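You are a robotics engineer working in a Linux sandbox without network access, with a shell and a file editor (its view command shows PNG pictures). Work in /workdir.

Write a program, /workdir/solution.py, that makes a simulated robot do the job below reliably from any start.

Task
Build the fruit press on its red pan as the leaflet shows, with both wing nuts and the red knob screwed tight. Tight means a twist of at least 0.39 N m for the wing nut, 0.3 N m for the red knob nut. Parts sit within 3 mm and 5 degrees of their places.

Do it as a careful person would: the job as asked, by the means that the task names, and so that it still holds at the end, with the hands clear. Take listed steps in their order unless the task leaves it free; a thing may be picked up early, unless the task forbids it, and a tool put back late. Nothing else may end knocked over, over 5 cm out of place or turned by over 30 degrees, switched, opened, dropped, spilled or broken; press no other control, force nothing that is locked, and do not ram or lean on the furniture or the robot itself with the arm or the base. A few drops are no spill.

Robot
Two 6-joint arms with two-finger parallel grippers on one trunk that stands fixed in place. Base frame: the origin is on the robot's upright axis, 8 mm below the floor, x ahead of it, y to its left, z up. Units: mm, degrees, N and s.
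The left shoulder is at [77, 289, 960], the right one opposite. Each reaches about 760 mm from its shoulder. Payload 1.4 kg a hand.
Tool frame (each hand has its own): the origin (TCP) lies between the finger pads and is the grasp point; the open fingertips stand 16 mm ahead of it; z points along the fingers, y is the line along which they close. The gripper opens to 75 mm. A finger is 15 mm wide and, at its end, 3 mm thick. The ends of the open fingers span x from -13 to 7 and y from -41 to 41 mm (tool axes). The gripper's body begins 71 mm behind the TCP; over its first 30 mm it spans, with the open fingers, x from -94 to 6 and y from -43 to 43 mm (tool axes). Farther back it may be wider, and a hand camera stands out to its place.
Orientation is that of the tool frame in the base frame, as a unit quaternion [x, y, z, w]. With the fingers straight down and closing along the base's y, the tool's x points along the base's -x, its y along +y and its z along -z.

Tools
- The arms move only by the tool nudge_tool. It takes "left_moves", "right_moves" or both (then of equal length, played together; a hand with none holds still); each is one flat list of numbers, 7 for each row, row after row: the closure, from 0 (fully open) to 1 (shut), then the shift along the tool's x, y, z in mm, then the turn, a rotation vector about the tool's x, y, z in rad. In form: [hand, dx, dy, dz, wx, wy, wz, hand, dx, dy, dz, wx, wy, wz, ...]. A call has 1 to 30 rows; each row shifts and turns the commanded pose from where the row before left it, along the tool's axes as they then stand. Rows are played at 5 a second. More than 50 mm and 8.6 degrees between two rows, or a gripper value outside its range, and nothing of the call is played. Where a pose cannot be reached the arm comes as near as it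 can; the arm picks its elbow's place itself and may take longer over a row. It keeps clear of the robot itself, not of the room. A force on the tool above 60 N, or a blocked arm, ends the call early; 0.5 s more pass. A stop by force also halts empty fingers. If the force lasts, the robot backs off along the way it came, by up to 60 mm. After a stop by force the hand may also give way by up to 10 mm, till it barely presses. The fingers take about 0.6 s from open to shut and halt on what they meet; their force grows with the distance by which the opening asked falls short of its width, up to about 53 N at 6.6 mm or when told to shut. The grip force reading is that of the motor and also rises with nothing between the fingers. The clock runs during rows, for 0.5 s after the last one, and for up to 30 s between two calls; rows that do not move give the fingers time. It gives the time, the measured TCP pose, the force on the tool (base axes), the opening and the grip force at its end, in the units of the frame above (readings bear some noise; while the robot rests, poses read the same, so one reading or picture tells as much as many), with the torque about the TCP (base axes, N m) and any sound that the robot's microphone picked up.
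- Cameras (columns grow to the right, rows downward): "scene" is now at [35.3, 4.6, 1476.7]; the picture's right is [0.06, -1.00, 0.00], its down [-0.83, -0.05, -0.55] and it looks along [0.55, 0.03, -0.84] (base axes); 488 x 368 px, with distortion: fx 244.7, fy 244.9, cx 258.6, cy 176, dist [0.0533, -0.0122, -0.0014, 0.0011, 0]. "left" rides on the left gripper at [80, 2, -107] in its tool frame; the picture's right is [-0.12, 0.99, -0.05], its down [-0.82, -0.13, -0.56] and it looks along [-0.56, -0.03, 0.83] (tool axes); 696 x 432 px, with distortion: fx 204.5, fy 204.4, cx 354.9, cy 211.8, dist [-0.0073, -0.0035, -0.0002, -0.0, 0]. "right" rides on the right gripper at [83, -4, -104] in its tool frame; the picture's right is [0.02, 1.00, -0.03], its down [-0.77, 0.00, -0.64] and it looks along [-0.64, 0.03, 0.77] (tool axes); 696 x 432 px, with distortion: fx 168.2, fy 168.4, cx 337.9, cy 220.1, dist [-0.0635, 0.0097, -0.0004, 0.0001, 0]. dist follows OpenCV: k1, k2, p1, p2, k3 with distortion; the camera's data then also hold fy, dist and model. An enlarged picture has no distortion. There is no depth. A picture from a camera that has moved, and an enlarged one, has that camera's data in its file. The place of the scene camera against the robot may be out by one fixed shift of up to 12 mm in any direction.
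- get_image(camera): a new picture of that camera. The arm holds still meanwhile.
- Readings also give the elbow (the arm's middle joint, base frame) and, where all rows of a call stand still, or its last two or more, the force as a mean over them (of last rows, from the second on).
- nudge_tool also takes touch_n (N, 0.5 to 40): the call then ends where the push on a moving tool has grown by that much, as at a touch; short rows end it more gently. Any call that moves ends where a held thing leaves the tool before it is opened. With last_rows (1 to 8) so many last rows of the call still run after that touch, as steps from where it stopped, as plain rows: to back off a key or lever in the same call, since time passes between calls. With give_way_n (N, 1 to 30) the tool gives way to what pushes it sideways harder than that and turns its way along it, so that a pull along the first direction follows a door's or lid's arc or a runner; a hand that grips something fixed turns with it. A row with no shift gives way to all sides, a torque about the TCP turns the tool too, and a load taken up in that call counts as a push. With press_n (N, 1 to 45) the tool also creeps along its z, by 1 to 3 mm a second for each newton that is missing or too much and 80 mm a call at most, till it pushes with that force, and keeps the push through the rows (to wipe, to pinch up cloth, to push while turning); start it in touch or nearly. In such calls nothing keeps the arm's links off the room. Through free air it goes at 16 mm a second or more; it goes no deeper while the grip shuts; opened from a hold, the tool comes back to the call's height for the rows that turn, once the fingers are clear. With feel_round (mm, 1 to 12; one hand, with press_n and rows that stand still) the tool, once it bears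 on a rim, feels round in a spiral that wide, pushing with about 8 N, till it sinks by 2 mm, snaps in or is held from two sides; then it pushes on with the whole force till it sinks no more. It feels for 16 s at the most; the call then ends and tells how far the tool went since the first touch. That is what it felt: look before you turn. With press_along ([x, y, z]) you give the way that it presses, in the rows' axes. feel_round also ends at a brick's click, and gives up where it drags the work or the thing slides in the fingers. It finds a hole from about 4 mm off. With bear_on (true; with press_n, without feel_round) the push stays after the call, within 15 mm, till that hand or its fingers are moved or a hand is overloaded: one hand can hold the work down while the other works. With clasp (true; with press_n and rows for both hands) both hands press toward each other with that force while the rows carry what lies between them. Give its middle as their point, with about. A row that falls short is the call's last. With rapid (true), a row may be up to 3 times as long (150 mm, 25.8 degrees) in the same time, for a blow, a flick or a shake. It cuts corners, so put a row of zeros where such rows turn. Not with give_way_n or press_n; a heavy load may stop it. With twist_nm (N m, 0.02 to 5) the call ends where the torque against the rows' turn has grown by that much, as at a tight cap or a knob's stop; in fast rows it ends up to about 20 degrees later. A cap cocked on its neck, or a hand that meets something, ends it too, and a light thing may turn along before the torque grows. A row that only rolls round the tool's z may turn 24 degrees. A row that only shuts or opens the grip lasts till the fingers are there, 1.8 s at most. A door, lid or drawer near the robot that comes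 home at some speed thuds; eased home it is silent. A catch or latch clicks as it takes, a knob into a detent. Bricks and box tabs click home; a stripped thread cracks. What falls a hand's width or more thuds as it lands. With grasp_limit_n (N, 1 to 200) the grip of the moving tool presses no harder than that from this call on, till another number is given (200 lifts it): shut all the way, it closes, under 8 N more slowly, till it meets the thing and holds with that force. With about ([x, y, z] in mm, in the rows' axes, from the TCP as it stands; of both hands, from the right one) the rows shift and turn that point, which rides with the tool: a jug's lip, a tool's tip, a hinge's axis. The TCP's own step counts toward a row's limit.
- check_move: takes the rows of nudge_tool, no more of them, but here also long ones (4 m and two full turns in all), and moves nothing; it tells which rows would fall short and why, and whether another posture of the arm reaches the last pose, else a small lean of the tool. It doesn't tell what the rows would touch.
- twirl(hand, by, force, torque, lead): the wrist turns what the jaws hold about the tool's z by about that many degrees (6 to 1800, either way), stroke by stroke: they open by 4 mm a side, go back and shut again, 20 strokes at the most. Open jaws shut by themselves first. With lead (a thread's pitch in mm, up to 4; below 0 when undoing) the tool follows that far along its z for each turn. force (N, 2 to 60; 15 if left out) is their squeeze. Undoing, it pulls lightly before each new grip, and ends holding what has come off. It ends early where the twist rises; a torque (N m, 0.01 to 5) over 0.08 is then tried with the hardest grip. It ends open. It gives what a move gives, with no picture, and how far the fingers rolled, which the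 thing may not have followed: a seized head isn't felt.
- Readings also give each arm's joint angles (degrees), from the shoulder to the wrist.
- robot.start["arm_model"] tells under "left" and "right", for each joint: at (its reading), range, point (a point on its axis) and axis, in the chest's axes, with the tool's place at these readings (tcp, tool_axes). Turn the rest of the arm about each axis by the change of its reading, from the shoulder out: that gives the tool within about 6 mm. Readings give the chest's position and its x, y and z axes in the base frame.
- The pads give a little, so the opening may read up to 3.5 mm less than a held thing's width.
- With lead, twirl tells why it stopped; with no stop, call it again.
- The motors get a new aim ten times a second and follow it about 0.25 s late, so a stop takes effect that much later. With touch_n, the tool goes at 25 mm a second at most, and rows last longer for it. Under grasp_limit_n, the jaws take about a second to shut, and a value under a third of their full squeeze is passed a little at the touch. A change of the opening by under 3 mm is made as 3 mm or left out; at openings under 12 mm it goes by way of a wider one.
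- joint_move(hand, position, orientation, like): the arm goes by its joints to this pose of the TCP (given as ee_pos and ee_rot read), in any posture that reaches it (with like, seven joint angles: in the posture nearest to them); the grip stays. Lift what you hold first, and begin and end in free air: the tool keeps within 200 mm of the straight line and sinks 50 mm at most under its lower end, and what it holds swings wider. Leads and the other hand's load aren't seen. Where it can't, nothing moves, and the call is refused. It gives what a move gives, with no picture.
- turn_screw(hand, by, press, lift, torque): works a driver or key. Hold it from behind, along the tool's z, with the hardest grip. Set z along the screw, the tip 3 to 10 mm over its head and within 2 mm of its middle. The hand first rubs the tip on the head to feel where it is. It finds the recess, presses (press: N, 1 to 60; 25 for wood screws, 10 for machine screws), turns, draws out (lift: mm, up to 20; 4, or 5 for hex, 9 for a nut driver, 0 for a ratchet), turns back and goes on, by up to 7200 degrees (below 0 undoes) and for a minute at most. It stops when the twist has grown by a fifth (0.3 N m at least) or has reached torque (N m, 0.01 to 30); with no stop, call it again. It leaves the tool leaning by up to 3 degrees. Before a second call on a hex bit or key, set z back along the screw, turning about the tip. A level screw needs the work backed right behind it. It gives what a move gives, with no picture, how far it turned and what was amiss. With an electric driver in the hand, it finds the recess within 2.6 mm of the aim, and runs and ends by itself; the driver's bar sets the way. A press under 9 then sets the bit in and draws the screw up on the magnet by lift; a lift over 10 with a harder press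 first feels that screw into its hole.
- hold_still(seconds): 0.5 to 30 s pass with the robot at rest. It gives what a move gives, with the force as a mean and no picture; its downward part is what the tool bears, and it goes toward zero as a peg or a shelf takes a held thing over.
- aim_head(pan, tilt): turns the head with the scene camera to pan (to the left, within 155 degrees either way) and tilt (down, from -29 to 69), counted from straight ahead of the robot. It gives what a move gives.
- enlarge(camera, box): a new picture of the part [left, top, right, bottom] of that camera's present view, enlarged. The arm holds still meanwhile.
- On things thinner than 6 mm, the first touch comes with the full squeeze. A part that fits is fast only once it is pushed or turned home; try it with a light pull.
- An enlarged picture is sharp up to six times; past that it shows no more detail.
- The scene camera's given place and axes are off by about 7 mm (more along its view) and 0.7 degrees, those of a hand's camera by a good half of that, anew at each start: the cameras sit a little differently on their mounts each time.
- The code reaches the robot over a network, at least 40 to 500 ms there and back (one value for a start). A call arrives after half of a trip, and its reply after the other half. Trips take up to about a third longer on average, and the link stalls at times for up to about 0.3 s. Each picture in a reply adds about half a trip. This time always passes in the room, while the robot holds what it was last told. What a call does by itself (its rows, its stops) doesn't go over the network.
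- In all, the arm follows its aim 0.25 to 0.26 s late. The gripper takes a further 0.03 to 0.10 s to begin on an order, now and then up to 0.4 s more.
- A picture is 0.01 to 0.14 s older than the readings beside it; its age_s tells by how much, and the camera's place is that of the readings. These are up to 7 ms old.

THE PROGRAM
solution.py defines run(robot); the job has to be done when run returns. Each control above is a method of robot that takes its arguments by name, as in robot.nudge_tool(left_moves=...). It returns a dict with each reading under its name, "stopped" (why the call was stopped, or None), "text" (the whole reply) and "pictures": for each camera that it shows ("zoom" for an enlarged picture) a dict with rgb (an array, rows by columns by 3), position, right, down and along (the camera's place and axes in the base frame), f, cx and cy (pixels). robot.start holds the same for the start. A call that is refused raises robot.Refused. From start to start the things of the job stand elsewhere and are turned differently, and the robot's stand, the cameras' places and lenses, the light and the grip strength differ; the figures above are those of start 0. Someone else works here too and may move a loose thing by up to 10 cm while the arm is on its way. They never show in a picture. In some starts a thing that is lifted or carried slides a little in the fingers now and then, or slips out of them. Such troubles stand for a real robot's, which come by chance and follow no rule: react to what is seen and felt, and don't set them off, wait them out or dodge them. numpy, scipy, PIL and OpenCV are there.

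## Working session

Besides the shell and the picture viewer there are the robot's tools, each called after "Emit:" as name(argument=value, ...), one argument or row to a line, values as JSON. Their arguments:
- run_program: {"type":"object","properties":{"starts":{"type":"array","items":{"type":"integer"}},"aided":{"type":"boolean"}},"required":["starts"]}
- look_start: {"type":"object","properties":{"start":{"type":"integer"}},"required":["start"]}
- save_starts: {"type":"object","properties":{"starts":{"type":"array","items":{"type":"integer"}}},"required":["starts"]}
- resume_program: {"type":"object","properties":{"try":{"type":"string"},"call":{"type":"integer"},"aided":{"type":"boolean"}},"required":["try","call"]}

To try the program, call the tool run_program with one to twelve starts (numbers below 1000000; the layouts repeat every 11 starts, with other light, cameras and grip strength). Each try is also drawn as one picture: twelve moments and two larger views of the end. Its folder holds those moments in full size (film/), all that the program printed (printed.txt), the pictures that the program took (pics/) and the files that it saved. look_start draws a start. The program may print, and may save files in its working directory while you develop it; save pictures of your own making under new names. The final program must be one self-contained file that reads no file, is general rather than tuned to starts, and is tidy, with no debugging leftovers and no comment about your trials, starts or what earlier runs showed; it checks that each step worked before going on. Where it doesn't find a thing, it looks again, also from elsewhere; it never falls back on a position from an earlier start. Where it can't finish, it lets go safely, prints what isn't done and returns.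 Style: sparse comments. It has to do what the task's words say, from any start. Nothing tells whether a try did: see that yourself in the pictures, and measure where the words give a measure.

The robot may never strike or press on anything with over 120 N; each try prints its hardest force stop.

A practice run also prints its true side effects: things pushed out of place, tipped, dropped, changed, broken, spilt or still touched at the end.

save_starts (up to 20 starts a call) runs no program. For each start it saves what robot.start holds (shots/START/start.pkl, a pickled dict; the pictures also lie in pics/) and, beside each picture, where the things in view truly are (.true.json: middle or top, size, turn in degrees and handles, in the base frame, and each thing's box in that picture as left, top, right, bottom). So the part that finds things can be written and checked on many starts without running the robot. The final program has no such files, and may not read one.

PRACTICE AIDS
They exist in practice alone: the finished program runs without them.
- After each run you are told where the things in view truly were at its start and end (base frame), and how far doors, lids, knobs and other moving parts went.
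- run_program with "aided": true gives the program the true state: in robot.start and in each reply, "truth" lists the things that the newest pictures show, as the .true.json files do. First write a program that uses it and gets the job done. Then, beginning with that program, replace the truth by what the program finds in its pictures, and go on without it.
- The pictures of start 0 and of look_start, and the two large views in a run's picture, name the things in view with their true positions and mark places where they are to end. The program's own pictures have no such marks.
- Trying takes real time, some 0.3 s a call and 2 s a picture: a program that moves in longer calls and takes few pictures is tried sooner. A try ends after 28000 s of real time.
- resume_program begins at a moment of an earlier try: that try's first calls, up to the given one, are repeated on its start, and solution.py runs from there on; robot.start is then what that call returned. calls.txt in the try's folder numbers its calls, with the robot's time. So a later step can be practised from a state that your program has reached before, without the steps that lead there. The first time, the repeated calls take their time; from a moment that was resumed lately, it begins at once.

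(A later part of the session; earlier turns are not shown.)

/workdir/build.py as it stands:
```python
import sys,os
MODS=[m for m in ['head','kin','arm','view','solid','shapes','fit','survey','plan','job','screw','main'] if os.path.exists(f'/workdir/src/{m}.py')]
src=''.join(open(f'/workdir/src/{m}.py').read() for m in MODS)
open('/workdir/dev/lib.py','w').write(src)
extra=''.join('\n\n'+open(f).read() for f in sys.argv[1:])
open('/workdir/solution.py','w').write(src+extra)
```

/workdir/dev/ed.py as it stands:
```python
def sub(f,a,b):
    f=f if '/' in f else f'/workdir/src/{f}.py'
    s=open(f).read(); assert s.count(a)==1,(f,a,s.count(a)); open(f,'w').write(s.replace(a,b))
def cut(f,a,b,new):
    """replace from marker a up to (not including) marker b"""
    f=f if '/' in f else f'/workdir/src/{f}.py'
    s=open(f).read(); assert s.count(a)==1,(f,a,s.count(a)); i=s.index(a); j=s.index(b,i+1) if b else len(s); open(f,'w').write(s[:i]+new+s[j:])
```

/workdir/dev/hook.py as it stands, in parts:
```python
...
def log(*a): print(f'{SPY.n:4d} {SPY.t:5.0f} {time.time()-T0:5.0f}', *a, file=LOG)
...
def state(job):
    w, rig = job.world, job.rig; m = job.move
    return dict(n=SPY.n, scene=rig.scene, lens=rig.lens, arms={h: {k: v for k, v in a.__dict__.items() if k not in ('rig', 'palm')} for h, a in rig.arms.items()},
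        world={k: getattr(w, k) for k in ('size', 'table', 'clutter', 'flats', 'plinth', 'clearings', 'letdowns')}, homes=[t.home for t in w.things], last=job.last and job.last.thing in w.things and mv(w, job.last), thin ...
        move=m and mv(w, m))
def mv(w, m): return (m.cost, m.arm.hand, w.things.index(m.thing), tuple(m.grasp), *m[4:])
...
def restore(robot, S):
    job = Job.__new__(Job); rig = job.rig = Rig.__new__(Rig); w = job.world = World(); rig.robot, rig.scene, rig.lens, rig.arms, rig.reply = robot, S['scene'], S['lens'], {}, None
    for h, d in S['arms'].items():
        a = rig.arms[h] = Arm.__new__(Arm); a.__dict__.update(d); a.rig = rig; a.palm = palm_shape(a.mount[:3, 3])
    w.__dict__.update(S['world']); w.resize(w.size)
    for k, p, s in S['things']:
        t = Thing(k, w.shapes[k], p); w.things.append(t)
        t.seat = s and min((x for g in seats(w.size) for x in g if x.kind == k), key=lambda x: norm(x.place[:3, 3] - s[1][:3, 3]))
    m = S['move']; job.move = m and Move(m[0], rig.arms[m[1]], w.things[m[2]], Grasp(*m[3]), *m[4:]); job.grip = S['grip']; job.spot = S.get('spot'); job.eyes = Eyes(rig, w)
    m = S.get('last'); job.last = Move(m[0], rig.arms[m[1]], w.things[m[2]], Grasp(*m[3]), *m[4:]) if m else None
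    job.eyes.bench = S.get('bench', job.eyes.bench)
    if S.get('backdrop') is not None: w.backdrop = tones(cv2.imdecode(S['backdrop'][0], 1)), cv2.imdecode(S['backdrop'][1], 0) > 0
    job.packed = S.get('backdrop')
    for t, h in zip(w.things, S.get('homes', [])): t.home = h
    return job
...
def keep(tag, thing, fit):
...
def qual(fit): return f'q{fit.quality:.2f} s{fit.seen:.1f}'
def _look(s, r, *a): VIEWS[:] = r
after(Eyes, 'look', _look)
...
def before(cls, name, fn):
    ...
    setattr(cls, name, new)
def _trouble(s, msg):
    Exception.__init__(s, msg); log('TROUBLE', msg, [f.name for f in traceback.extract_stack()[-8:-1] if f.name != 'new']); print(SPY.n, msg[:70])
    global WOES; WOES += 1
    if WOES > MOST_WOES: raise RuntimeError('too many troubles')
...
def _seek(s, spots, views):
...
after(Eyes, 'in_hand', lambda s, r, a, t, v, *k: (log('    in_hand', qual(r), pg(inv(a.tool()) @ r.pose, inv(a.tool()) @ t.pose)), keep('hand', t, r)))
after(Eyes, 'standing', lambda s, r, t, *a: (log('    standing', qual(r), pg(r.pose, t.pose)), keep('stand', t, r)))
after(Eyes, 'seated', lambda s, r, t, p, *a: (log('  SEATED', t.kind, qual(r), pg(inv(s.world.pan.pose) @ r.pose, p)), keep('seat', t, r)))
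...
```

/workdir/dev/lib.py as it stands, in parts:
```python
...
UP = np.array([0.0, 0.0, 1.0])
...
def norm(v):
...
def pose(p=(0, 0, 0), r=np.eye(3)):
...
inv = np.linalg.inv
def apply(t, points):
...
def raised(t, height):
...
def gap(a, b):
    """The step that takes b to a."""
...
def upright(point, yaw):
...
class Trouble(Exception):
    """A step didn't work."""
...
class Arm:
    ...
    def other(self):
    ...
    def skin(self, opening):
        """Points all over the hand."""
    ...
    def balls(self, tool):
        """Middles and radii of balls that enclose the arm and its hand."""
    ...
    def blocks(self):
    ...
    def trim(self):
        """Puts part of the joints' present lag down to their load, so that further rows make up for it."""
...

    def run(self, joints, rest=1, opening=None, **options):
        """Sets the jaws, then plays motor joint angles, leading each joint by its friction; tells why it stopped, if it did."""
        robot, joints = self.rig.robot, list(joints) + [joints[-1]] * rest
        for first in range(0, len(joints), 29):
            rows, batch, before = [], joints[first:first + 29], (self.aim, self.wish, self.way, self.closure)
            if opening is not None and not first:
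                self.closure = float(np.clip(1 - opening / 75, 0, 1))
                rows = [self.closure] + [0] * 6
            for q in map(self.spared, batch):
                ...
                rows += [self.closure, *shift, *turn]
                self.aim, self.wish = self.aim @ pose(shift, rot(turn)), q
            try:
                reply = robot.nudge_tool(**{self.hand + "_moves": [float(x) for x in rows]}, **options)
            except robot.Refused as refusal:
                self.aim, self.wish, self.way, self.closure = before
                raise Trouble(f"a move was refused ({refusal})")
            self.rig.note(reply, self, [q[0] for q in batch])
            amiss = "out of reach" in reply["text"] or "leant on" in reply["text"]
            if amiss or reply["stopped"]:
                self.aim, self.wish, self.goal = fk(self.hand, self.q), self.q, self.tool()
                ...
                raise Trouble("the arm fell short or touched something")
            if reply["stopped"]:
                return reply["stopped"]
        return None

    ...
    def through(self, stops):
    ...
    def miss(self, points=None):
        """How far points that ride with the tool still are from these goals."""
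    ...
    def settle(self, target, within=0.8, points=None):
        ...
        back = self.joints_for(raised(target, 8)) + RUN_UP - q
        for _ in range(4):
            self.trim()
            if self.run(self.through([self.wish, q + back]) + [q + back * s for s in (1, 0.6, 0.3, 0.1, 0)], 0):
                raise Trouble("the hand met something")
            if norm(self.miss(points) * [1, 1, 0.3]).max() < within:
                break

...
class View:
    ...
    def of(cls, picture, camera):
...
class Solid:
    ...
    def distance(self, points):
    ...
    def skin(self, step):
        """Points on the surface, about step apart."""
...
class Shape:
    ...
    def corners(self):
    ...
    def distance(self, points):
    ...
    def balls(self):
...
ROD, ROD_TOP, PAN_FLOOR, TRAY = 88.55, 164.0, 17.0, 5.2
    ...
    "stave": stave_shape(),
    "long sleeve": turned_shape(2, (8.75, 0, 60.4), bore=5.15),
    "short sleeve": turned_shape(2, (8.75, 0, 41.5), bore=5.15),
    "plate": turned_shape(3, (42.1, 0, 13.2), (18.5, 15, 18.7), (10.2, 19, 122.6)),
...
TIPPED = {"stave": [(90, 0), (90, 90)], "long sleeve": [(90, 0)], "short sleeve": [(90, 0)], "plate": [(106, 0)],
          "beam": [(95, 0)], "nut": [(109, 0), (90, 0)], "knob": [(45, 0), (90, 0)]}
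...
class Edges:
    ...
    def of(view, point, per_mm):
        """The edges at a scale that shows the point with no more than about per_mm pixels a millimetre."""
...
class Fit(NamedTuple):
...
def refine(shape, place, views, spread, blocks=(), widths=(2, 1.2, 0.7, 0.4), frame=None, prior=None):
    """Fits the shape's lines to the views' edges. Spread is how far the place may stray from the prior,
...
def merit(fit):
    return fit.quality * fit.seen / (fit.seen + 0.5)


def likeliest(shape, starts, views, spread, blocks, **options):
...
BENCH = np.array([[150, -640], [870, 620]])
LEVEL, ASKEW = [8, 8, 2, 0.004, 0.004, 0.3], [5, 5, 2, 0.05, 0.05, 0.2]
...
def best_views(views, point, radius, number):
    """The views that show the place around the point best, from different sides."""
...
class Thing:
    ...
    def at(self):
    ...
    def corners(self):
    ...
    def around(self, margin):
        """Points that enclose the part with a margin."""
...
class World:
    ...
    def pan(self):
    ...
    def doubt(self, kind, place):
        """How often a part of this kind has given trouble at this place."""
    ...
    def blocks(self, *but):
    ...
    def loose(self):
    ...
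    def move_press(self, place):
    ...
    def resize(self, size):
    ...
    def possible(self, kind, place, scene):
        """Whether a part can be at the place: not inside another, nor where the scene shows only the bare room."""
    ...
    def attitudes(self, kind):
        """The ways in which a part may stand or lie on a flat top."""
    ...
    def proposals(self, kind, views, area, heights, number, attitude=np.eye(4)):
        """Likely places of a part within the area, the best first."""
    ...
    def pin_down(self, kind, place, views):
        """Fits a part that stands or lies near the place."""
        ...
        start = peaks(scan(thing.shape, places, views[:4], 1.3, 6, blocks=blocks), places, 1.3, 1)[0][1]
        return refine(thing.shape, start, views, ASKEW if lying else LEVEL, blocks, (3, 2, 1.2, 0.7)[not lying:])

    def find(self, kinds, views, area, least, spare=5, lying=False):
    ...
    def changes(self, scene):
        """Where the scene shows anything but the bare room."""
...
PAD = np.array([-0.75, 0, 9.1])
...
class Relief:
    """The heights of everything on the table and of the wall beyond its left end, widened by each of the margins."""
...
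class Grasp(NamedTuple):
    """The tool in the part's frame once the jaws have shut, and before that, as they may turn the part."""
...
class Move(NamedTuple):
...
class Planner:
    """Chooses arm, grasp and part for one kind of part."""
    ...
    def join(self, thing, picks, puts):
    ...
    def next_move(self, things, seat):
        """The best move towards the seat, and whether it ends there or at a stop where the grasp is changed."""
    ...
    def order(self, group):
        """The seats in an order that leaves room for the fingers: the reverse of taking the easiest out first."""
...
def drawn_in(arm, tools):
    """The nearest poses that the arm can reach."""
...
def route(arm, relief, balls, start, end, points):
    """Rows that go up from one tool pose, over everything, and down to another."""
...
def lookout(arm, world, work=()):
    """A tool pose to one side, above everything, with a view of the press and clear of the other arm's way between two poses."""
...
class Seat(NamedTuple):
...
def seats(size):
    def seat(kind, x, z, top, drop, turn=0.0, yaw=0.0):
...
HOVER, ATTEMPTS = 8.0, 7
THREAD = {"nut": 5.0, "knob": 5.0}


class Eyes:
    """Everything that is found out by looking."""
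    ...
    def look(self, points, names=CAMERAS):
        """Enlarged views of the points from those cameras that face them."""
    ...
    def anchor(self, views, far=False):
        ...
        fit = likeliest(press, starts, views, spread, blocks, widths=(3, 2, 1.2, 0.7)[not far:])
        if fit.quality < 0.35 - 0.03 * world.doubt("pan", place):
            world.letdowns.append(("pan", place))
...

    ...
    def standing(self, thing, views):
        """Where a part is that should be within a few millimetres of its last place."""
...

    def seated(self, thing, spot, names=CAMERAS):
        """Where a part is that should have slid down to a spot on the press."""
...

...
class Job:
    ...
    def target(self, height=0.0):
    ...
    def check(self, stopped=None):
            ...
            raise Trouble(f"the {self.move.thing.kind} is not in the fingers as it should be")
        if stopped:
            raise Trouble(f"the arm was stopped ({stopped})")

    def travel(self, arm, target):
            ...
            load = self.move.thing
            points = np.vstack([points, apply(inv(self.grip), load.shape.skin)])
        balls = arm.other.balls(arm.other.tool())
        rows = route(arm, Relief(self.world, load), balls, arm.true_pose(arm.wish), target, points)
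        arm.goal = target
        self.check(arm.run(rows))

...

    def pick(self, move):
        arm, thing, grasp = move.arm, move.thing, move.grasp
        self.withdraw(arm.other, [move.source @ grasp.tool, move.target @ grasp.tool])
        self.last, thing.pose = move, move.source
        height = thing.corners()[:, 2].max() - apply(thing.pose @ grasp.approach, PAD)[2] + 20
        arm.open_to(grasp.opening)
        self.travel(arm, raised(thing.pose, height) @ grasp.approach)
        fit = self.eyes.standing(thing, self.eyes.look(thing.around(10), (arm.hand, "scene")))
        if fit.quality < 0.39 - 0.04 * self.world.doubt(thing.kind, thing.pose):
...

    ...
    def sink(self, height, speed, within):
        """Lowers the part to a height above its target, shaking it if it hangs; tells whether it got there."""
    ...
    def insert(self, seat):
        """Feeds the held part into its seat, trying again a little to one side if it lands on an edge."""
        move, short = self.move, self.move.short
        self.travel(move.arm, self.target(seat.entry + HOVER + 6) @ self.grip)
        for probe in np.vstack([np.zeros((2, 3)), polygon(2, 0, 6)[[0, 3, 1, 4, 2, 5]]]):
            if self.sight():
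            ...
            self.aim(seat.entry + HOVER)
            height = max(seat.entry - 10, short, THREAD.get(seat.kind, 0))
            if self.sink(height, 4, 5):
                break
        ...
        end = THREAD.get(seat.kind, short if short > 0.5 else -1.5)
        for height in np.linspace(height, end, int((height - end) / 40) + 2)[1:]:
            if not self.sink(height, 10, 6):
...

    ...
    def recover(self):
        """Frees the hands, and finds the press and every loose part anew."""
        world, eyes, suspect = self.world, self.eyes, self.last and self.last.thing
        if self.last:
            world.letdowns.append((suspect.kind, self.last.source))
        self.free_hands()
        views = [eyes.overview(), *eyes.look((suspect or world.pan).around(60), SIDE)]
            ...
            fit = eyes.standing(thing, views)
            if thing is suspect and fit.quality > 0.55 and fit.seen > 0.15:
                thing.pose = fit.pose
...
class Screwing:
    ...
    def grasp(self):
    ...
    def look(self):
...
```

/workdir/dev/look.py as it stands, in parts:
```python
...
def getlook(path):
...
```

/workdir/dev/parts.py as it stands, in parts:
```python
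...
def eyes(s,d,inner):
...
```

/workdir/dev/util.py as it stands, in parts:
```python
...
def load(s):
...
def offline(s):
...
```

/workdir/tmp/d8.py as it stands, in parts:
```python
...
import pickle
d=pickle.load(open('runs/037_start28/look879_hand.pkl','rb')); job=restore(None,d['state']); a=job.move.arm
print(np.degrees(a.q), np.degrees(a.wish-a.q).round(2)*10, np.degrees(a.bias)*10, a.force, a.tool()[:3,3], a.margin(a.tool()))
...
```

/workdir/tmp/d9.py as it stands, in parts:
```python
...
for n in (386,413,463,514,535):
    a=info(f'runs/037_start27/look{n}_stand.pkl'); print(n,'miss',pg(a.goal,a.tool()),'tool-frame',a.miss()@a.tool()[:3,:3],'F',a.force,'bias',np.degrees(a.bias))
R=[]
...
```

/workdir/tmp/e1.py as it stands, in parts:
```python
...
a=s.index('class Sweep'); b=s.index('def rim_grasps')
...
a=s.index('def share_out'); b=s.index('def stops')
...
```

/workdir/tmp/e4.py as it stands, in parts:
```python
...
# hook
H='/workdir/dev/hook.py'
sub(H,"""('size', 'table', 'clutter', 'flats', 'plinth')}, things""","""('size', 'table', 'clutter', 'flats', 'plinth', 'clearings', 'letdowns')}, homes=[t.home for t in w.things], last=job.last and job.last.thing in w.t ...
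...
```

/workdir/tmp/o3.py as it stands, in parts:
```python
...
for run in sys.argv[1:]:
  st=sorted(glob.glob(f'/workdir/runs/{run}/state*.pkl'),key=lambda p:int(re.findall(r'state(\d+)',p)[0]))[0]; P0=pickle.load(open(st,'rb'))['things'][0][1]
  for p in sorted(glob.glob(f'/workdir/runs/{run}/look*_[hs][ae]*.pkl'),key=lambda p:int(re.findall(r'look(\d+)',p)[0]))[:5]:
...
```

View /workdir/tmp/a.png

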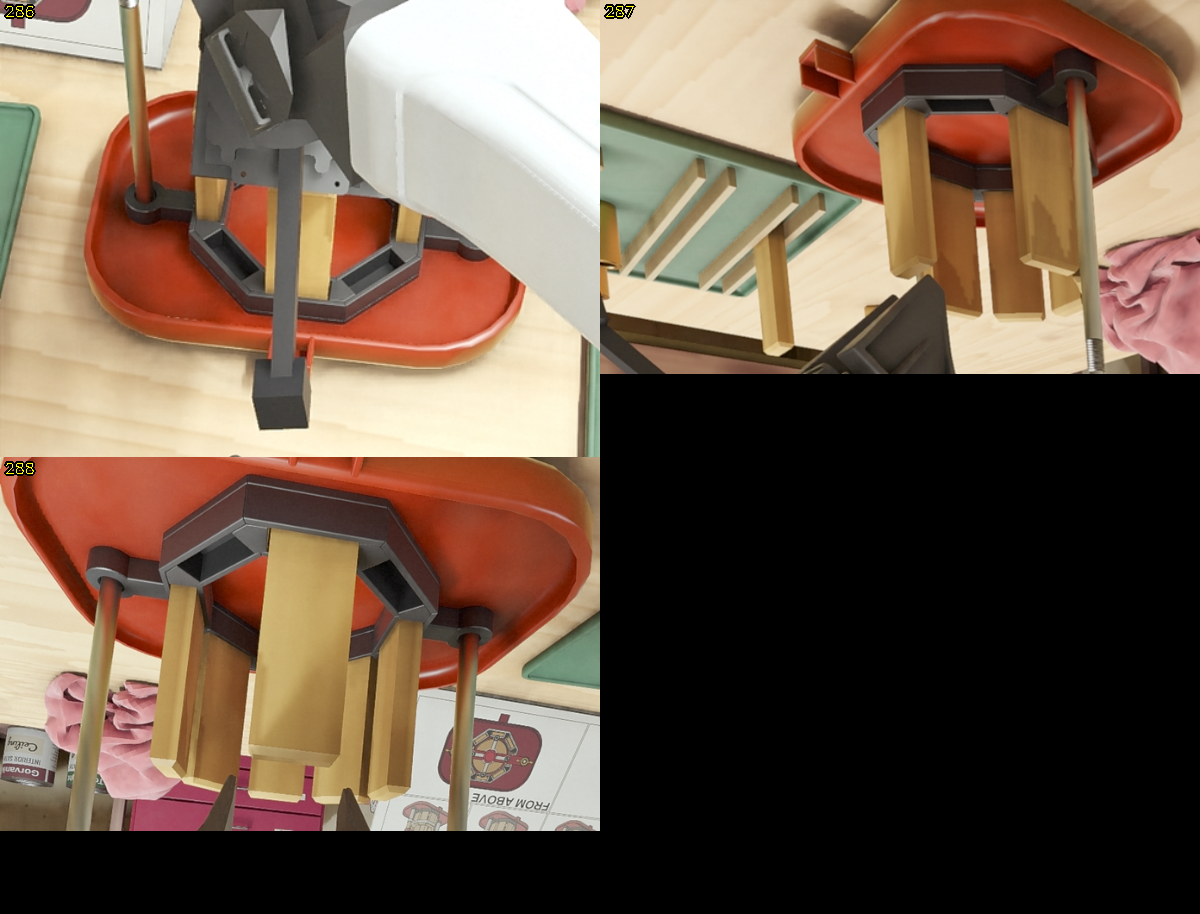

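```bash
cd /workdir && cat > tmp/d10.py <<'EOF'
import sys,glob,time; sys.path.insert(0,'dev')
from look import *
for p,kind in [('037_start27/look408','long sleeve'),('037_start27/look479','long sleeve'),('037_start27/look408','stave'),('037_start27/look408','short sleeve'),('037_start29/look295','stave'),('037_start28/look904','knob')]:
    D=pickle.load(open(f'runs/{p}_seek.pkl','rb')); job=restore(None,D['state']); w=job.world
    _,job,views,_,_=getlook(f'runs/{p}_seek.pkl'); w=job.world
    run=p.split('/')[0]; S=pickle.load(open(sorted(glob.glob(f'runs/{run}/state*.pkl'))[0],'rb')); w.backdrop=restore(None,S).world.backdrop
    views[0].fresh=w.changes(views[0])
    c={'037_start27':[377,-434],'037_start29':[669,-250],'037_start28':[419,-89]}[run]; area=(np.array(c)+[[-210],[210]]).clip(*BENCH)
    fits=[w.pin_down(kind,pl,views) for att in w.attitudes(kind) for pl in w.proposals(kind,views,area,[2.6],12,att)]
    print(p,kind)
    for f in sorted([f for f in fits if w.possible(kind,f.pose,views[0])],key=merit)[::-1][:4]:
        sh=w.shapes[kind]; own=best_views(views,f.pose[:3,3],20,6)
        q=[refine(sh,f.pose@pose(UP*d),own,[1e-3]*6,w.blocks(),(0.7,)).quality for d in (0,-5,5,-9,9)]
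        print('   ',f.pose[:3,3],'up %.1f merit %.2f'%(f.pose[2,2],merit(f)),'q',' '.join('%.2f'%x for x in q),'drop %.2f'%(q[0]-np.mean(q[1:])))
    if kind=='stave' and '27' in p: cv2.imwrite('tmp/a.png',cv2.resize(np.uint8(views[0].rgb[...,::-1]*(0.45+0.55*views[0].fresh[...,None])),None,fx=0.7,fy=0.7,interpolation=cv2.INTER_AREA))
EOF
python3 tmp/d10.py
```

```text
037_start27/look408 long sleeve
    [ 439.2 -490.1  753.9] up 0.0 merit 0.47 q 0.59 0.56 0.59 0.56 0.59 drop 0.01
    [ 442.  -475.8  751.5] up 0.0 merit 0.46 q 0.58 0.58 0.56 0.58 0.55 drop 0.01
    [ 442.  -475.7  751.5] up 0.0 merit 0.46 q 0.57 0.58 0.55 0.58 0.55 drop 0.01
    [ 442.  -475.7  751.5] up 0.0 merit 0.46 q 0.57 0.58 0.55 0.58 0.55 drop 0.01
037_start27/look479 long sleeve
    [ 377.1 -428.4  734.5] up 1.0 merit 0.49 q 0.72 0.62 0.63 0.56 0.55 drop 0.13
    [ 440.5 -535.3  745.8] up -0.0 merit 0.41 q 0.50 0.50 0.49 0.50 0.49 drop 0.01
    [ 439.8 -535.7  746.8] up -0.1 merit 0.41 q 0.50 0.49 0.49 0.50 0.49 drop 0.01
    [ 441.5 -526.4  745.3] up -0.0 merit 0.39 q 0.48 0.48 0.47 0.48 0.46 drop 0.00
037_start27/look408 stave
    [ 606.1 -285.5  729.7] up 1.0 merit 0.44 q 0.73 0.82 0.67 0.88 0.63 drop -0.02
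    [ 499.1 -539.1  745.8] up 0.0 merit 0.43 q 0.54 0.53 0.52 0.52 0.52 drop 0.02
    [ 506.6 -436.4  746.3] up -0.0 merit 0.43 q 0.58 0.56 0.54 0.54 0.52 drop 0.04
    [ 496.7 -551.5  747.3] up -0.0 merit 0.43 q 0.53 0.51 0.52 0.48 0.52 drop 0.03
037_start27/look408 short sleeve
    [ 445.7 -421.3  752.3] up 0.0 merit 0.46 q 0.58 0.58 0.58 0.57 0.58 drop -0.00
    [ 443.3 -446.9  752.8] up 0.0 merit 0.46 q 0.57 0.58 0.53 0.57 0.54 drop 0.01
    [ 439.5 -491.1  753.2] up -0.0 merit 0.41 q 0.52 0.49 0.52 0.49 0.53 drop 0.01
    [ 442.1 -463.2  752.7] up -0.0 merit 0.41 q 0.51 0.51 0.52 0.53 0.49 drop 0.00
037_start29/look295 stave
    [ 619.3 -418.5  762.9] up -0.0 merit 0.55 q 0.69 0.49 0.49 0.45 0.46 drop 0.22
    [ 619.3 -418.5  762.9] up -0.0 merit 0.55 q 0.69 0.49 0.49 0.45 0.46 drop 0.22
    [ 597.2 -164.6  756.7] up 0.0 merit 0.44 q 0.60 0.51 0.45 0.52 0.42 drop 0.12
    [ 614.  -297.   756.3] up 0.0 merit 0.43 q 0.51 0.50 0.50 0.50 0.50 drop 0.01
037_start28/look904 knob
    [472.   38.3 769.7] up 0.0 merit 0.44 q 0.66 0.22 0.21 0.27 0.18 drop 0.44
    [494.4  52.6 765.7] up 0.1 merit 0.43 q 0.64 0.29 0.25 0.24 0.32 drop 0.37
    [494.4  52.6 765.7] up 0.1 merit 0.43 q 0.64 0.29 0.25 0.24 0.32 drop 0.37
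    [497.1  50.2 754.5] up 0.7 merit 0.42 q 0.62 0.49 0.48 0.41 0.40 drop 0.18
```

View /workdir/tmp/a.png

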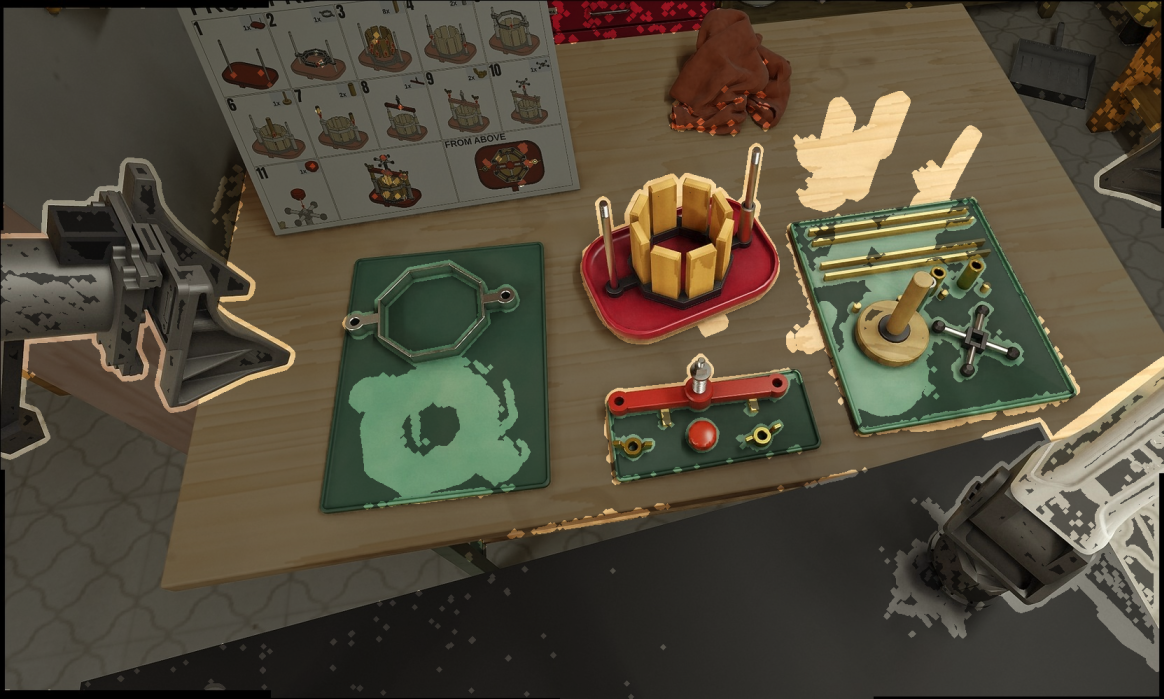

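```bash
cd /workdir && python3 - <<'EOF'
import sys; sys.path.insert(0,'dev')
from ed import *
# 1 reset after force stops
sub('arm','''            amiss = "out of reach" in reply["text"] or "leant on" in reply["text"]
''','''            amiss = any(words in reply["text"] for words in ("out of reach", "leant on", "passed its limit", "blocked"))
''')
# 2 contact in settle
sub('arm','''        for _ in range(4):
            self.trim()
            if self.run(self.through([self.wish, q + back]) + [q + back * s for s in (1, 0.6, 0.3, 0.1, 0)], 0):
                raise Trouble("the hand met something")
''','''        for count in range(4):
            self.trim()
            stopped = self.run(self.through([self.wish, q + back]) + [q + back * s for s in (1, 0.6, 0.3, 0.1, 0)], 0)
            if stopped or (count and norm(self.miss()) > 10):
                self.unload()
                raise Trouble("the hand met something")
''')
sub('arm','''    def run(self, joints''','''    def unload(self):
        """Forgets what was put down to a load."""
        self.bias = self.bias.clip(-0.007, 0.007)

    def run(self, joints''')
# 3 travel
sub('job','''            points = np.vstack([points, apply(inv(self.grip), load.shape.skin)])
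''','''            points = np.vstack([points, apply(inv(self.grip), load.shape.skin)])
        else:
            arm.unload()
''')
# 4 pick
sub('job','''    def pick(self, move):''','''    def approach(self, arm, target):
        """Goes to a pose among the loose parts, making sure on the way down that none of them has been moved."""
        near = [thing for thing in self.world.loose() if norm(thing.at[:2] - target[:2, 3]) < 260]
        overlap = max(thing.corners()[:, 2].max() for thing in near) - apply(target, arm.skin(75))[:, 2].min()
        for stop in [*drawn_in(arm, raised(target, [overlap + 12])), target][overlap < 0:]:
            self.travel(arm, stop)
            if arm.force[2] > 7 and arm.miss()[2] < -10:
                raise Trouble("the hand has come down on something")
            self.eyes.watch(near, arm)

    def pick(self, move):''')
sub('job','[overlap < 0:]','[int(overlap < 0):]')
sub('job','        self.travel(arm, raised(thing.pose, height) @ grasp.approach)\n','        self.approach(arm, raised(thing.pose, height) @ grasp.approach)\n')
sub('job','''    def seated(self, thing, spot''','''    def watch(self, things, arm):
        """Notices if one of these parts has plainly left its place."""
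        views = self.look(np.vstack([thing.around(5) for thing in things]), (arm.hand, "scene"))
        for thing in things:
            if not self.world.doubt(thing.kind, thing.pose) and (fit := self.standing(thing, views)).quality < 0.25 and fit.seen > 0.5:
                self.world.letdowns.append((thing.kind, thing.pose))
                raise Trouble(f"a {thing.kind} has been moved")

    def seated(self, thing, spot''')
# 5 insert
sub('job','''THREAD = {"nut": 5.0, "knob": 5.0}
''','''THREAD = {"nut": 5.0, "knob": 5.0}
FEEL = {"knob": (13, 9)}
''')
sub('job','''        move, short = self.move, self.move.short
''','''        move, short = self.move, self.move.short
        depth, within = FEEL.get(seat.kind, (10, 5))
''')
sub('job','''            height = max(seat.entry - 10, short, THREAD.get(seat.kind, 0))
            if self.sink(height, 4, 5):''','''            height = seat.entry - depth if seat.kind in THREAD else max(seat.entry - depth, short)
            if self.sink(height, 4, within):''')
sub('job','np.linspace(height, end, int((height - end) / 40) + 2)[1:]','np.linspace(height, end, int(np.ceil((height - end) / 40)) + 1)[1:]')
# 6 anchor
cut('job','        if fit.quality < 0.35 - 0.03','        return fit\n\n    def in_hand','''        separately = lambda at: [refine(press, at, [view], [0.8] * 3 + [0.004] * 3, blocks, (2.5, 1.5, 0.8, 0.5), view.pose)
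                                 for view in views]
        if fit.quality > 0.35 - 0.03 * world.doubt("pan", place):
            if norm(gap(fit.pose, place) * [1, 1, 1, 0, 0, 90]) > 1.6 and fit.seen > 0.3:
                world.move_press(place := fit.pose)
        elif np.median([seen.quality for seen in separately(place)]) < 0.45:
            world.letdowns.append(("pan", place))
            raise Trouble("the press is not where it was")
        for view, seen in zip(views, () if far else separately(place)):
            view.pose = place @ inv(seen.pose) @ view.pose
''')
# 7 recover
sub('job','''            if thing is suspect and fit.quality > 0.55 and fit.seen > 0.15:''','''            if thing is suspect and fit.quality > 0.44 + 0.06 * (fit.seen < 1) + 0.04 * world.doubt(thing.kind, fit.pose) and fit.seen > 0.15:''')
sub('survey','''        return refine(thing.shape, start, views, ASKEW if lying else LEVEL, blocks, (3, 2, 1.2, 0.7)[not lying:])
''','''        fit = refine(thing.shape, start, views, ASKEW if lying else LEVEL, blocks, (3, 2, 1.2, 0.7)[not lying:])
        if not self.backdrop:
            return fit
        # A rail or a rim fits just as well a little farther along.
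        slid = [refine(thing.shape, fit.pose @ pose(UP * z), views, [1e-3] * 6, blocks, [0.7]).quality for z in (-7, 7)]
        return fit._replace(quality=fit.quality - 2 * np.clip(np.mean(slid) + 0.11 - fit.quality, 0, 0.11))
''')
sub('/workdir/dev/hook.py',"def _look(","def _watch(s, things, arm): log('    WATCH', len(things), arm.miss(), arm.force)\ndef _look(")
sub('/workdir/dev/hook.py',"def _trouble(","before(Eyes, 'watch', _watch)\ndef _trouble(")
EOF
grep -n "def tipped" -A3 src/*.py; grep -n "def box_around" -A16 src/view.py; grep -n "def enlarged" -A22 src/view.py
```

```text
src/kin.py:69:def tipped(place):
src/kin.py-70-    return abs(place[2, 2]) < 0.95
src/kin.py-71-
src/kin.py-72-
197:def box_around(rig, name, points, most):
198-    """The box of a camera's plain picture that holds the points, enlarging no more than most times."""
199-    lens = rig.lens[name]
200-    local = apply(inv(rig.camera(name)), points)
201-    rays = local[:, :2] / np.maximum(local[:, 2:], 20)
202-    size = np.array(lens["size"])
203-    uv = np.clip(distorted(lens, np.clip(rays, -0.55 * size / lens["f"], 0.55 * size / lens["f"])), 0, size)
204-    half = np.maximum(np.ptp(uv, axis=0), size / most) / 2
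205-    middle = np.clip((uv.min(axis=0) + uv.max(axis=0)) / 2, half, size - half)
206-    return middle - half, middle + half
207-
208-
209-def enlarged(rig, name, low, high):
210-    box = [int(v) for v in np.r_[np.floor(low), np.ceil(high)].clip(0, np.tile(rig.lens[name]["size"], 2))]
211-    return View.of(rig.robot.enlarge(camera=name, box=box)["pictures"]["zoom"], rig.camera(name))
212-
213-
209:def enlarged(rig, name, low, high):
210-    box = [int(v) for v in np.r_[np.floor(low), np.ceil(high)].clip(0, np.tile(rig.lens[name]["size"], 2))]
211-    return View.of(rig.robot.enlarge(camera=name, box=box)["pictures"]["zoom"], rig.camera(name))
212-
213-
214-def mosaic(rig, low, high, f):
215-    """One scene picture of focal length f, put together from enlargements that cover a box."""
216-    lens = rig.lens["scene"]
217-    tile = np.array(lens["size"]) * lens["f"] / f
218-    counts = np.maximum(1, np.ceil((high - low) / tile - 0.1)).astype(int)
219-    step = (high - low) / counts
220-    tiles = [enlarged(rig, "scene", low + step * k - 2, low + step * np.add(k, 1) + 2) for k in np.ndindex(*counts)]
221-    if len(tiles) == 1:
222-        return tiles[0]
223-    corners = np.array([(np.array([[0, 0], t.rgb.shape[1::-1]]) - t.centre) / t.f for t in tiles]).reshape(-1, 2)
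224-    centre, size = -corners.min(axis=0) * f, tuple(int(v) for v in np.ptp(corners, axis=0) * f)
225-    total, weight = np.zeros(size[::-1] + (3,), np.float32), np.zeros(size[::-1], np.float32)
226-    for view in tiles:
227-        warp = np.c_[np.eye(2) * f / view.f, centre - view.centre * f / view.f]
228-        fade = np.minimum(ndimage.distance_transform_edt(np.pad(view.valid, 1))[1:-1, 1:-1] - 1, 12)
229-        fade = cv2.warpAffine(fade.astype(np.float32), warp, size)
230-        total += fade[..., None] * cv2.warpAffine(view.rgb, warp, size, flags=cv2.INTER_CUBIC,
231-                                                  borderMode=cv2.BORDER_REPLICATE)
```

```bash
cd /workdir && python3 - <<'EOF'
import sys; sys.path.insert(0,'dev')
from ed import *
sub('arm','''            amiss = any(words in reply["text"] for words in ("out of reach", "leant on", "passed its limit", "blocked"))
''','''            stopped = reply["stopped"] or ""
            amiss = "out of reach" in reply["text"] or "leant on" in reply["text"] or "force" in stopped or "block" in stopped
''')
sub('arm','if amiss or reply["stopped"]:','if amiss or stopped:')
sub('arm','''            if reply["stopped"]:
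                return reply["stopped"]''','''            if stopped:
                return stopped''')
cut('job','    def watch(self','    def seated(self','''    def astray(self, things, arm):
        """Those of the parts that have plainly left their place."""
        views = self.look(np.vstack([thing.around(5) for thing in things]), (arm.hand, "scene"))
        fits = {thing: self.standing(thing, views) for thing in things if not self.world.doubt(thing.kind, thing.pose)}
        return [thing for thing, fit in fits.items() if fit.quality < 0.25 and fit.seen > 0.5]

''')
sub('job','''            self.eyes.watch(near, arm)
''','''            for thing in self.eyes.astray(near, arm):
                self.last = thing, thing.pose
                raise Trouble(f"a {thing.kind} has been moved")
''')
sub('job','self.last, thing.pose = move, move.source','self.last, thing.pose = (thing, move.source), move.source')
sub('job','''        world, eyes, suspect = self.world, self.eyes, self.last and self.last.thing
        if self.last:
            world.letdowns.append((suspect.kind, self.last.source))
''','''        world, eyes = self.world, self.eyes
        suspect, source = self.last or (None, None)
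        if suspect:
            world.letdowns.append((suspect.kind, source))
''')
H='/workdir/dev/hook.py'
sub(H,"before(Eyes, 'watch', _watch)","""_astray = Eyes.astray; QUIET = []
def astray(s, things, arm):
    QUIET[:] = [0]; r = _astray(s, things, arm); q = QUIET[1:]; QUIET.clear()
    log('    WATCH', arm.miss(), arm.force, ' '.join(f'{f.quality:.2f}/{f.seen:.1f}' for f in sorted(q, key=lambda f: f.quality)[:5]))
    if r: keep('watch', r[0], Fit(r[0].pose, 0, 0, 1))
    return r
Eyes.astray = astray""")
sub(H,"def _watch(s, things, arm): log('    WATCH', len(things), arm.miss(), arm.force)\n","")
sub(H,"lambda s, r, t, *a: (log('    standing'","lambda s, r, t, *a: QUIET.append(r) if QUIET else (log('    standing'")
sub(H,"last=job.last and job.last.thing in w.things and mv(w, job.last)","last=job.last and job.last[0] in w.things and (w.things.index(job.last[0]), job.last[1])")
sub(H,"job.last = Move(m[0], rig.arms[m[1]], w.things[m[2]], Grasp(*m[3]), *m[4:]) if m else None","job.last = None if not m else (w.things[m[0]], m[1]) if len(m) == 2 else (w.things[m[2]], m[4])")
EOF
python3 build.py dev/hook.py tmp/t13.py; cat dev/util.py | head -60; cat dev/tplan.py
```

```text
import sys,pickle; sys.path.insert(0,'/workdir/dev')
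from lib import *
np.set_printoptions(precision=1,suppress=True,linewidth=200)
def mkview(d): return View(d['rgb'],d['f'],d['centre'],d['pose'],d['valid'])
def bright(im,g=0.7): return np.clip(255*(im/255.)**g,0,255).astype(np.uint8)
def sheet(ims,cols,out='/workdir/tmp/a.png',sc=1):
    ims=[cv2.resize(i,None,fx=sc,fy=sc,interpolation=cv2.INTER_AREA if sc<1 else cv2.INTER_CUBIC) if sc!=1 else i for i in ims]
    H=max(i.shape[0] for i in ims);W=max(i.shape[1] for i in ims)
    m=np.zeros((H*((len(ims)+cols-1)//cols),W*cols,3),np.uint8)
    for j,i in enumerate(ims): m[j//cols*H:j//cols*H+i.shape[0],j%cols*W:j%cols*W+i.shape[1]]=i
    cv2.imwrite(out,m[...,::-1])
def label(im,t): cv2.putText(im,t,(4,16),0,0.5,(0,0,0),3); cv2.putText(im,t,(4,16),0,0.5,(255,255,0),1); return im
def ortho(v,O,ex,ey,xr,yr,ppm,step=10,g=0.7):
    xs=np.arange(xr[0],xr[1],1/ppm); ys=np.arange(yr[1],yr[0],-1/ppm)
    P=np.array(O)+xs[None,:,None]*np.array(ex)+ys[:,None,None]*np.array(ey)
    uv=v.project(P)[0].astype(np.float32); im=bright(cv2.remap(v.rgb,uv[...,0],uv[...,1],cv2.INTER_CUBIC),g); o=im.copy()
    for x in range(int(np.ceil(xr[0]/step))*step,int(xr[1]),step):
        u=int(round((x-xr[0])*ppm)); cv2.line(o,(u,0),(u,len(ys)),(255,0,255) if x==0 else (0,255,255),1)
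    for y in range(int(np.ceil(yr[0]/step))*step,int(yr[1]),step):
        w=int(round((yr[1]-y)*ppm)); cv2.line(o,(0,w),(len(xs),w),(255,0,255) if y==0 else (0,255,255),1)
    im=cv2.addWeighted(im,.68,o,.32,0); k=step*(1 if step*ppm>=30 else 2)
    for x in range(int(np.ceil(xr[0]/k))*k,int(xr[1]),k): cv2.putText(im,str(x),(int((x-xr[0])*ppm)-8,len(ys)-4),0,0.38,(255,255,0),1)
    for y in range(int(np.ceil(yr[0]/k))*k,int(yr[1]),k): cv2.putText(im,str(y),(1,int((yr[1]-y)*ppm)+4),0,0.38,(255,255,0),1)
    return im
def load(s):
    D=pickle.load(open(f'/workdir/runs/009_start{s}/data.pkl','rb')); views=[]
    for d in D['views']:
        v=mkview(d['v']); a=D['state']['arms'][d['h']]; T=v.pose@inv(a['mount']); v.blocks=jaws(T,75)+[(palm_shape([0,0,-300]),T)]; views.append(v)
    return D,mkview(D['scene']),views
def overlay(v,things,blocks=(),crop=None,size=None,col=(0,255,255)):
    im=bright(v.rgb,.8); U=[v.project(visible(s,T,v,[b for b in list(things)+list(blocks) if b[1] is not T])[0])[0] for s,T in things]; uv=np.vstack(U); lo=np.zeros(2,int); k=1
    if crop and len(uv): lo=np.maximum(uv.min(0)-crop,0).astype(int); hi=(uv.max(0)+crop).astype(int); im=im[lo[1]:hi[1],lo[0]:hi[0]]
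    if size: k=size/max(im.shape[:2]); im=cv2.resize(im,None,fx=k,fy=k,interpolation=cv2.INTER_CUBIC if k>1 else cv2.INTER_AREA)
    im=np.ascontiguousarray(im)
    for q in ((uv-lo+.5)*k-.5): cv2.circle(im,tuple((q*16).astype(int)),13,col,-1,cv2.LINE_AA,4)
    return im
def plot(series,H=130,W=1200):
    ims=[]
    for name,ys in series:
        ys=np.atleast_2d(ys); lo,hi=ys.min()-1e-6,ys.max()+1e-6; im=np.full((H,W,3),255,np.uint8); im[-1]=0
        for y,c in zip(ys,[(200,0,0),(0,0,220),(0,150,0),(0,0,0)]):
            P=np.c_[np.linspace(5,W-5,len(y)),(hi-y)/(hi-lo)*(H-10)+5].astype(np.int32); cv2.polylines(im,[P],False,c,1,cv2.LINE_AA)
            for p in P: cv2.circle(im,tuple(map(int,p)),2,c,-1)
        ims.append(label(im,f'{name} {lo:.2f}..{hi:.2f}'))
    sheet(ims,1)
def offline(s):
    D=pickle.load(open(f'/workdir/runs/009_start{s}/data.pkl','rb')); W=pickle.load(open(f'/workdir/tmp/w{s}.pkl','rb'))
    class R: start=D['start']
    rig=Rig(R)
    for h,a in rig.arms.items():
        for k in 'offset','base','mount': setattr(a,k,D['state']['arms'][h][k])
    rig.scene=D['state']['scene']; rig.rebase(W['change'])
    w=World(); w.resize(W['size']); w.table=W['table']; w.things=[Thing(k,w.shapes[k],p) for k,p in W['things']]
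    w.clutter=W['clutter']; w.tidy(); sv=mkview(D['scene']); sv.rebase(W['change']); w.find_flats(sv); w.sv=sv; w.plinth=pose([[154.8,154.1,155.4,147.9,158.3,156.9,154.3,153.2,160.5,163.1,162.6][s],0,857])
    if s==8: [setattr(t,'pose',upright([620,-420,w.table],0)) for t in w.things if t.at[0]>=820]
    return rig,w
def hand_points(a,o): return a.skin(o)
import os; os.environ['OPENBLAS_NUM_THREADS']='1'
import sys,time; sys.path.insert(0,'/workdir/dev')
from util import *
for s in map(int,sys.argv[1:]):
    rig,w=offline(s); out=[]; t0=time.time(); at={a:a.true_pose(mirrored(a,PARK)) for a in rig.arms.values()}; at={a:lookout(a,w) for a in at}; home=dict(at); B=lambda a:[o.balls(lookout(o,w,m)) for o in home if o is not a][0]; n=0
    for group in seats(w.size):
        kind=group[0].kind; P=Planner(rig,w,kind)
        for seat in P.order(group):
            for i in range(3):
                try: m,direct=P.next_move([t for t in w.of(kind) if not t.seat],seat)
                except Trouble as e: out.append(f'{kind} FAIL'); break
                a=m.arm; out.append(f"{kind[:3] if direct else '>'} {a.hand[0]}{m.cost:.0f} t{np.degrees(np.arccos(-m.grasp.tool[2,2])):.0f}"+(f" d{m.short:.0f}" if m.short>1 else ''))
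                try:
                    n+=len(route(a,Relief(w),B(a),at[a],raised(m.source@m.grasp.approach,35),hand_points(a,m.grasp.opening)))
                    at={o:lookout(o,w,m) for o in home}; at[a]=raised(m.target@m.grasp.tool,(seat.entry if direct else 20)+8)
                    n+=len(route(a,Relief(w,m.thing),B(a),m.source@m.grasp.approach,at[a],np.vstack([hand_points(a,m.grasp.width),apply(inv(m.grasp.tool),m.thing.shape.skin)])))
                except Trouble: out[-1]+=' NOROUTE'
                m.thing.pose=m.target
                if direct: m.thing.seat=seat; break
    print(s,f'{time.time()-t0:.0f}s',n,'|'.join(out),flush=True)
```

```bash
cd /workdir && cat > dev/tplan2.py <<'EOF'
import os; os.environ['OPENBLAS_NUM_THREADS']='1'
import sys,time; sys.path.insert(0,'/workdir/dev')
from util import *
for s in map(int,sys.argv[1:]):
    rig,w=offline(s); out=[]; t0=time.time(); at={a:lookout(a,w) for a in rig.arms.values()}
    for group in seats(w.size):
        kind=group[0].kind; P=Planner(rig,w,kind)
        for seat in P.order(group):
            for i in range(3):
                try: m,direct=P.next_move([t for t in w.of(kind) if not t.seat],seat)
                except Trouble as e: out.append(f'{kind} FAIL'); break
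                a=m.arm; t=m.thing; t.pose=m.source; g=m.grasp; out.append(f"{kind[:2] if direct else '>'}")
                at[a.other]=lookout(a.other,w,[m.source@g.tool,m.target@g.tool]); B=a.other.balls(at[a.other])
                h=t.corners()[:,2].max()-apply(t.pose@g.approach,PAD)[2]+20; target=raised(t.pose,h)@g.approach
                near=[x for x in w.loose() if norm(x.at[:2]-target[:2,3])<260]
                ov=max(x.corners()[:,2].max() for x in near)-apply(target,a.skin(75))[:,2].min(); cur=at[a]
                for stop in [*drawn_in(a,raised(target,[ov+12])),target][int(ov<0):]:
                    try: n=len(route(a,Relief(w),B,cur,stop,a.skin(g.opening))); cur=stop
                    except Trouble: out[-1]+=' NOROUTE%d'%(stop is target)
                    if stop is not target: out[-1]+=f' {ov+12:.0f}/{norm(stop[:2,3]-target[:2,3]):.0f}'
                at[a]=lookout(a,w) if direct else raised(m.target@g.tool,50)
                t.pose=m.target
                if direct: t.seat=seat; break
    print(s,f'{time.time()-t0:.0f}s','|'.join(out),flush=True)
EOF
(python3 dev/tplan2.py 0 1 2 3 4 5 > tmp/o1.txt 2>&1 &) ; python3 dev/tplan2.py 6 7 8 9 10 > tmp/o2.txt 2>&1; sleep 100; cat tmp/o1.txt tmp/o2.txt
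```

```text
0 54s ri|st 32/0|st 32/0|> 32/0|st 36/0|st 25/0|st 98/0|st|> 25/0|st 35/0|> 44/0|st 35/0|lo 84/0|> 62/0|lo 69/0|ho|pl|sh|sh|be|nu|>|nu|ha|kn
1 27s ri|st|st|st 32/0|st 30/0|st 32/0|st 30/0|st|st|lo 66/0|lo 66/0|ho|pl|sh 61/0|sh|be|nu|nu|ha|kn
2 19s ri|st 32/0|st 32/0|st 30/0|st 29/0|st 32/0|st 32/0|st|st|lo 70/0|lo 66/0|ho|pl|sh|sh|be|nu|nu|ha|kn
3 40s ri 90/0|> 31/0|st 39/0|st 60/0|>|st 39/0|st 32/0|> 32/0|st 38/0|st 63/0|st 27/0|st|lo 95/0|lo 95/0|ho|pl|sh 63/0|>|sh 67/0|be|nu|nu|ha|kn
4 30s ri|st 26/0|st 30/0|st 30/0|st 32/0|st|st 32/0|st 32/0|>|st|lo 65/0|lo 90/0|ho|pl|sh|sh|be|nu|nu|ha|kn
5 19s ri|st 31/0|st 34/0|st 31/1|st|st|st|st|st 26/0|lo 75/0|lo 68/0|ho|pl|sh|sh|be|nu|nu|ha|kn
6 22s ri|st 32/0|st 32/0|st|st 31/0|st 33/0|st|st|st|lo 68/0|lo 92/0|ho|pl|sh|sh 66/0|be|nu|nu|ha|kn
7 49s ri|st 52/0|st 33/0|st 37/0|> 32/0|st 37/0|> 31/0|st 37/0|>|st 37/0|> 25/0|st 37/0|> 24/0|st 37/0|lo 69/0|lo 86/0|ho|pl|sh|>|sh 64/0|be|nu|nu|ha|kn
8 49s ri 88/0|st 36/0|st 55/0|> 32/0|st 37/0|st 33/0|st 55/0|st|>|st 37/0|> 46/0|st 37/0|lo 95/0|lo 89/0|ho|pl|sh|>|sh 66/0|be|>|nu|nu|ha|kn
9 41s ri|st|st 32/0|st 32/0|st 59/0|st 32/0|> 29/0|st 35/0|>|st 36/0|>|st 35/0|lo 88/0|lo 87/0|ho|pl|sh 59/0|sh|be|nu|nu|ha|kn
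10 48s ri|st 55/10|> 32/0|st 36/0|> 30/0|st 36/0|st|> 31/0|st 59/0|>|st 36/0|> 27/0|st 35/0|> 65/0|st|lo 88/0|lo 71/0|ho|pl|sh 60/0|sh|be|nu|nu|ha|kn
```

```bash
cd /workdir
cat > tmp/d11.py <<'EOF'
import sys,time; sys.path.insert(0,'dev')
from look import *
rng=np.random.default_rng(int(sys.argv[1])); res={}
for L in map(int,sys.argv[2:]):
    rig,w=offline(L); S=seats(w.size)
    for group in S:
        kind=group[0].kind
        if kind in TIPPED:
            P=Planner(rig,w,kind); things=w.of(kind); t=things[0]; home=t.pose; order=P.order(group)
            for seat,o in zip(order[:-1],things[1:]): o.seat=seat; o.pose=w.pan.pose@seat.place
            for trial in range(3):
                for _ in range(200):
                    k=rng.integers(len(TIPPED[kind])); s=rng.random(); xy=home[:2,3]*(1-s)+w.pan.at[:2]*s+rng.normal(0,50,2)
                    place=upright([*xy,w.table+TRAY],rng.random()*6.28)@w.attitudes(kind)[k+1]
                    if xy[0]>200 and all(o.shape.distance(apply(inv(o.pose)@place,t.shape.skin)).min()>3 for o in w.things if o is not t): break
                t.pose=place; r='F'
                try:
                    for n in range(1,5):
                        m,direct=P.next_move([t],order[-1]); t.pose=m.target
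                        if direct: r=str(n); break
                except Trouble: pass
                res.setdefault((kind,TIPPED[kind][k]),[]).append(r)
            t.seat=order[-1]; t.pose=w.pan.pose@t.seat.place
        else:
            for seat,t in zip(group,w.of(kind)): t.seat=seat; t.pose=w.pan.pose@seat.place
for k,v in sorted(res.items()): print(k,''.join(v))
EOF
(timeout 550 python3 tmp/d11.py 1 0 1 2 > tmp/o1.txt 2>&1 &); time timeout 550 python3 tmp/d11.py 2 3 4 6 > tmp/o2.txt 2>&1; sleep 20; cat tmp/o1.txt tmp/o2.txt
```

```text
('beam', (95, 0)) F111FF1FF
('knob', (45, 0)) 1111F11
('knob', (90, 0)) 1F
('long sleeve', (90, 0)) 11F111111
('nut', (90, 0)) 1FF
('nut', (109, 0)) FFFFFF
('plate', (106, 0)) 11F22F121
('short sleeve', (90, 0)) FFF1F111F
('stave', (90, 0)) F222F
('stave', (90, 90)) FFF2
('beam', (95, 0)) 1F1F1FFFF
('knob', (45, 0)) 11
('knob', (90, 0)) 1111FF1
('long sleeve', (90, 0)) 1F111F111
('nut', (90, 0)) F11F1
('nut', (109, 0)) FFFF
('plate', (106, 0)) 11F11112F
('short sleeve', (90, 0)) F11111111
('stave', (90, 0)) FFFF
('stave', (90, 90)) 2FFF2
real	1m36.759s
user	1m35.687s
sys	0m0.384s
```

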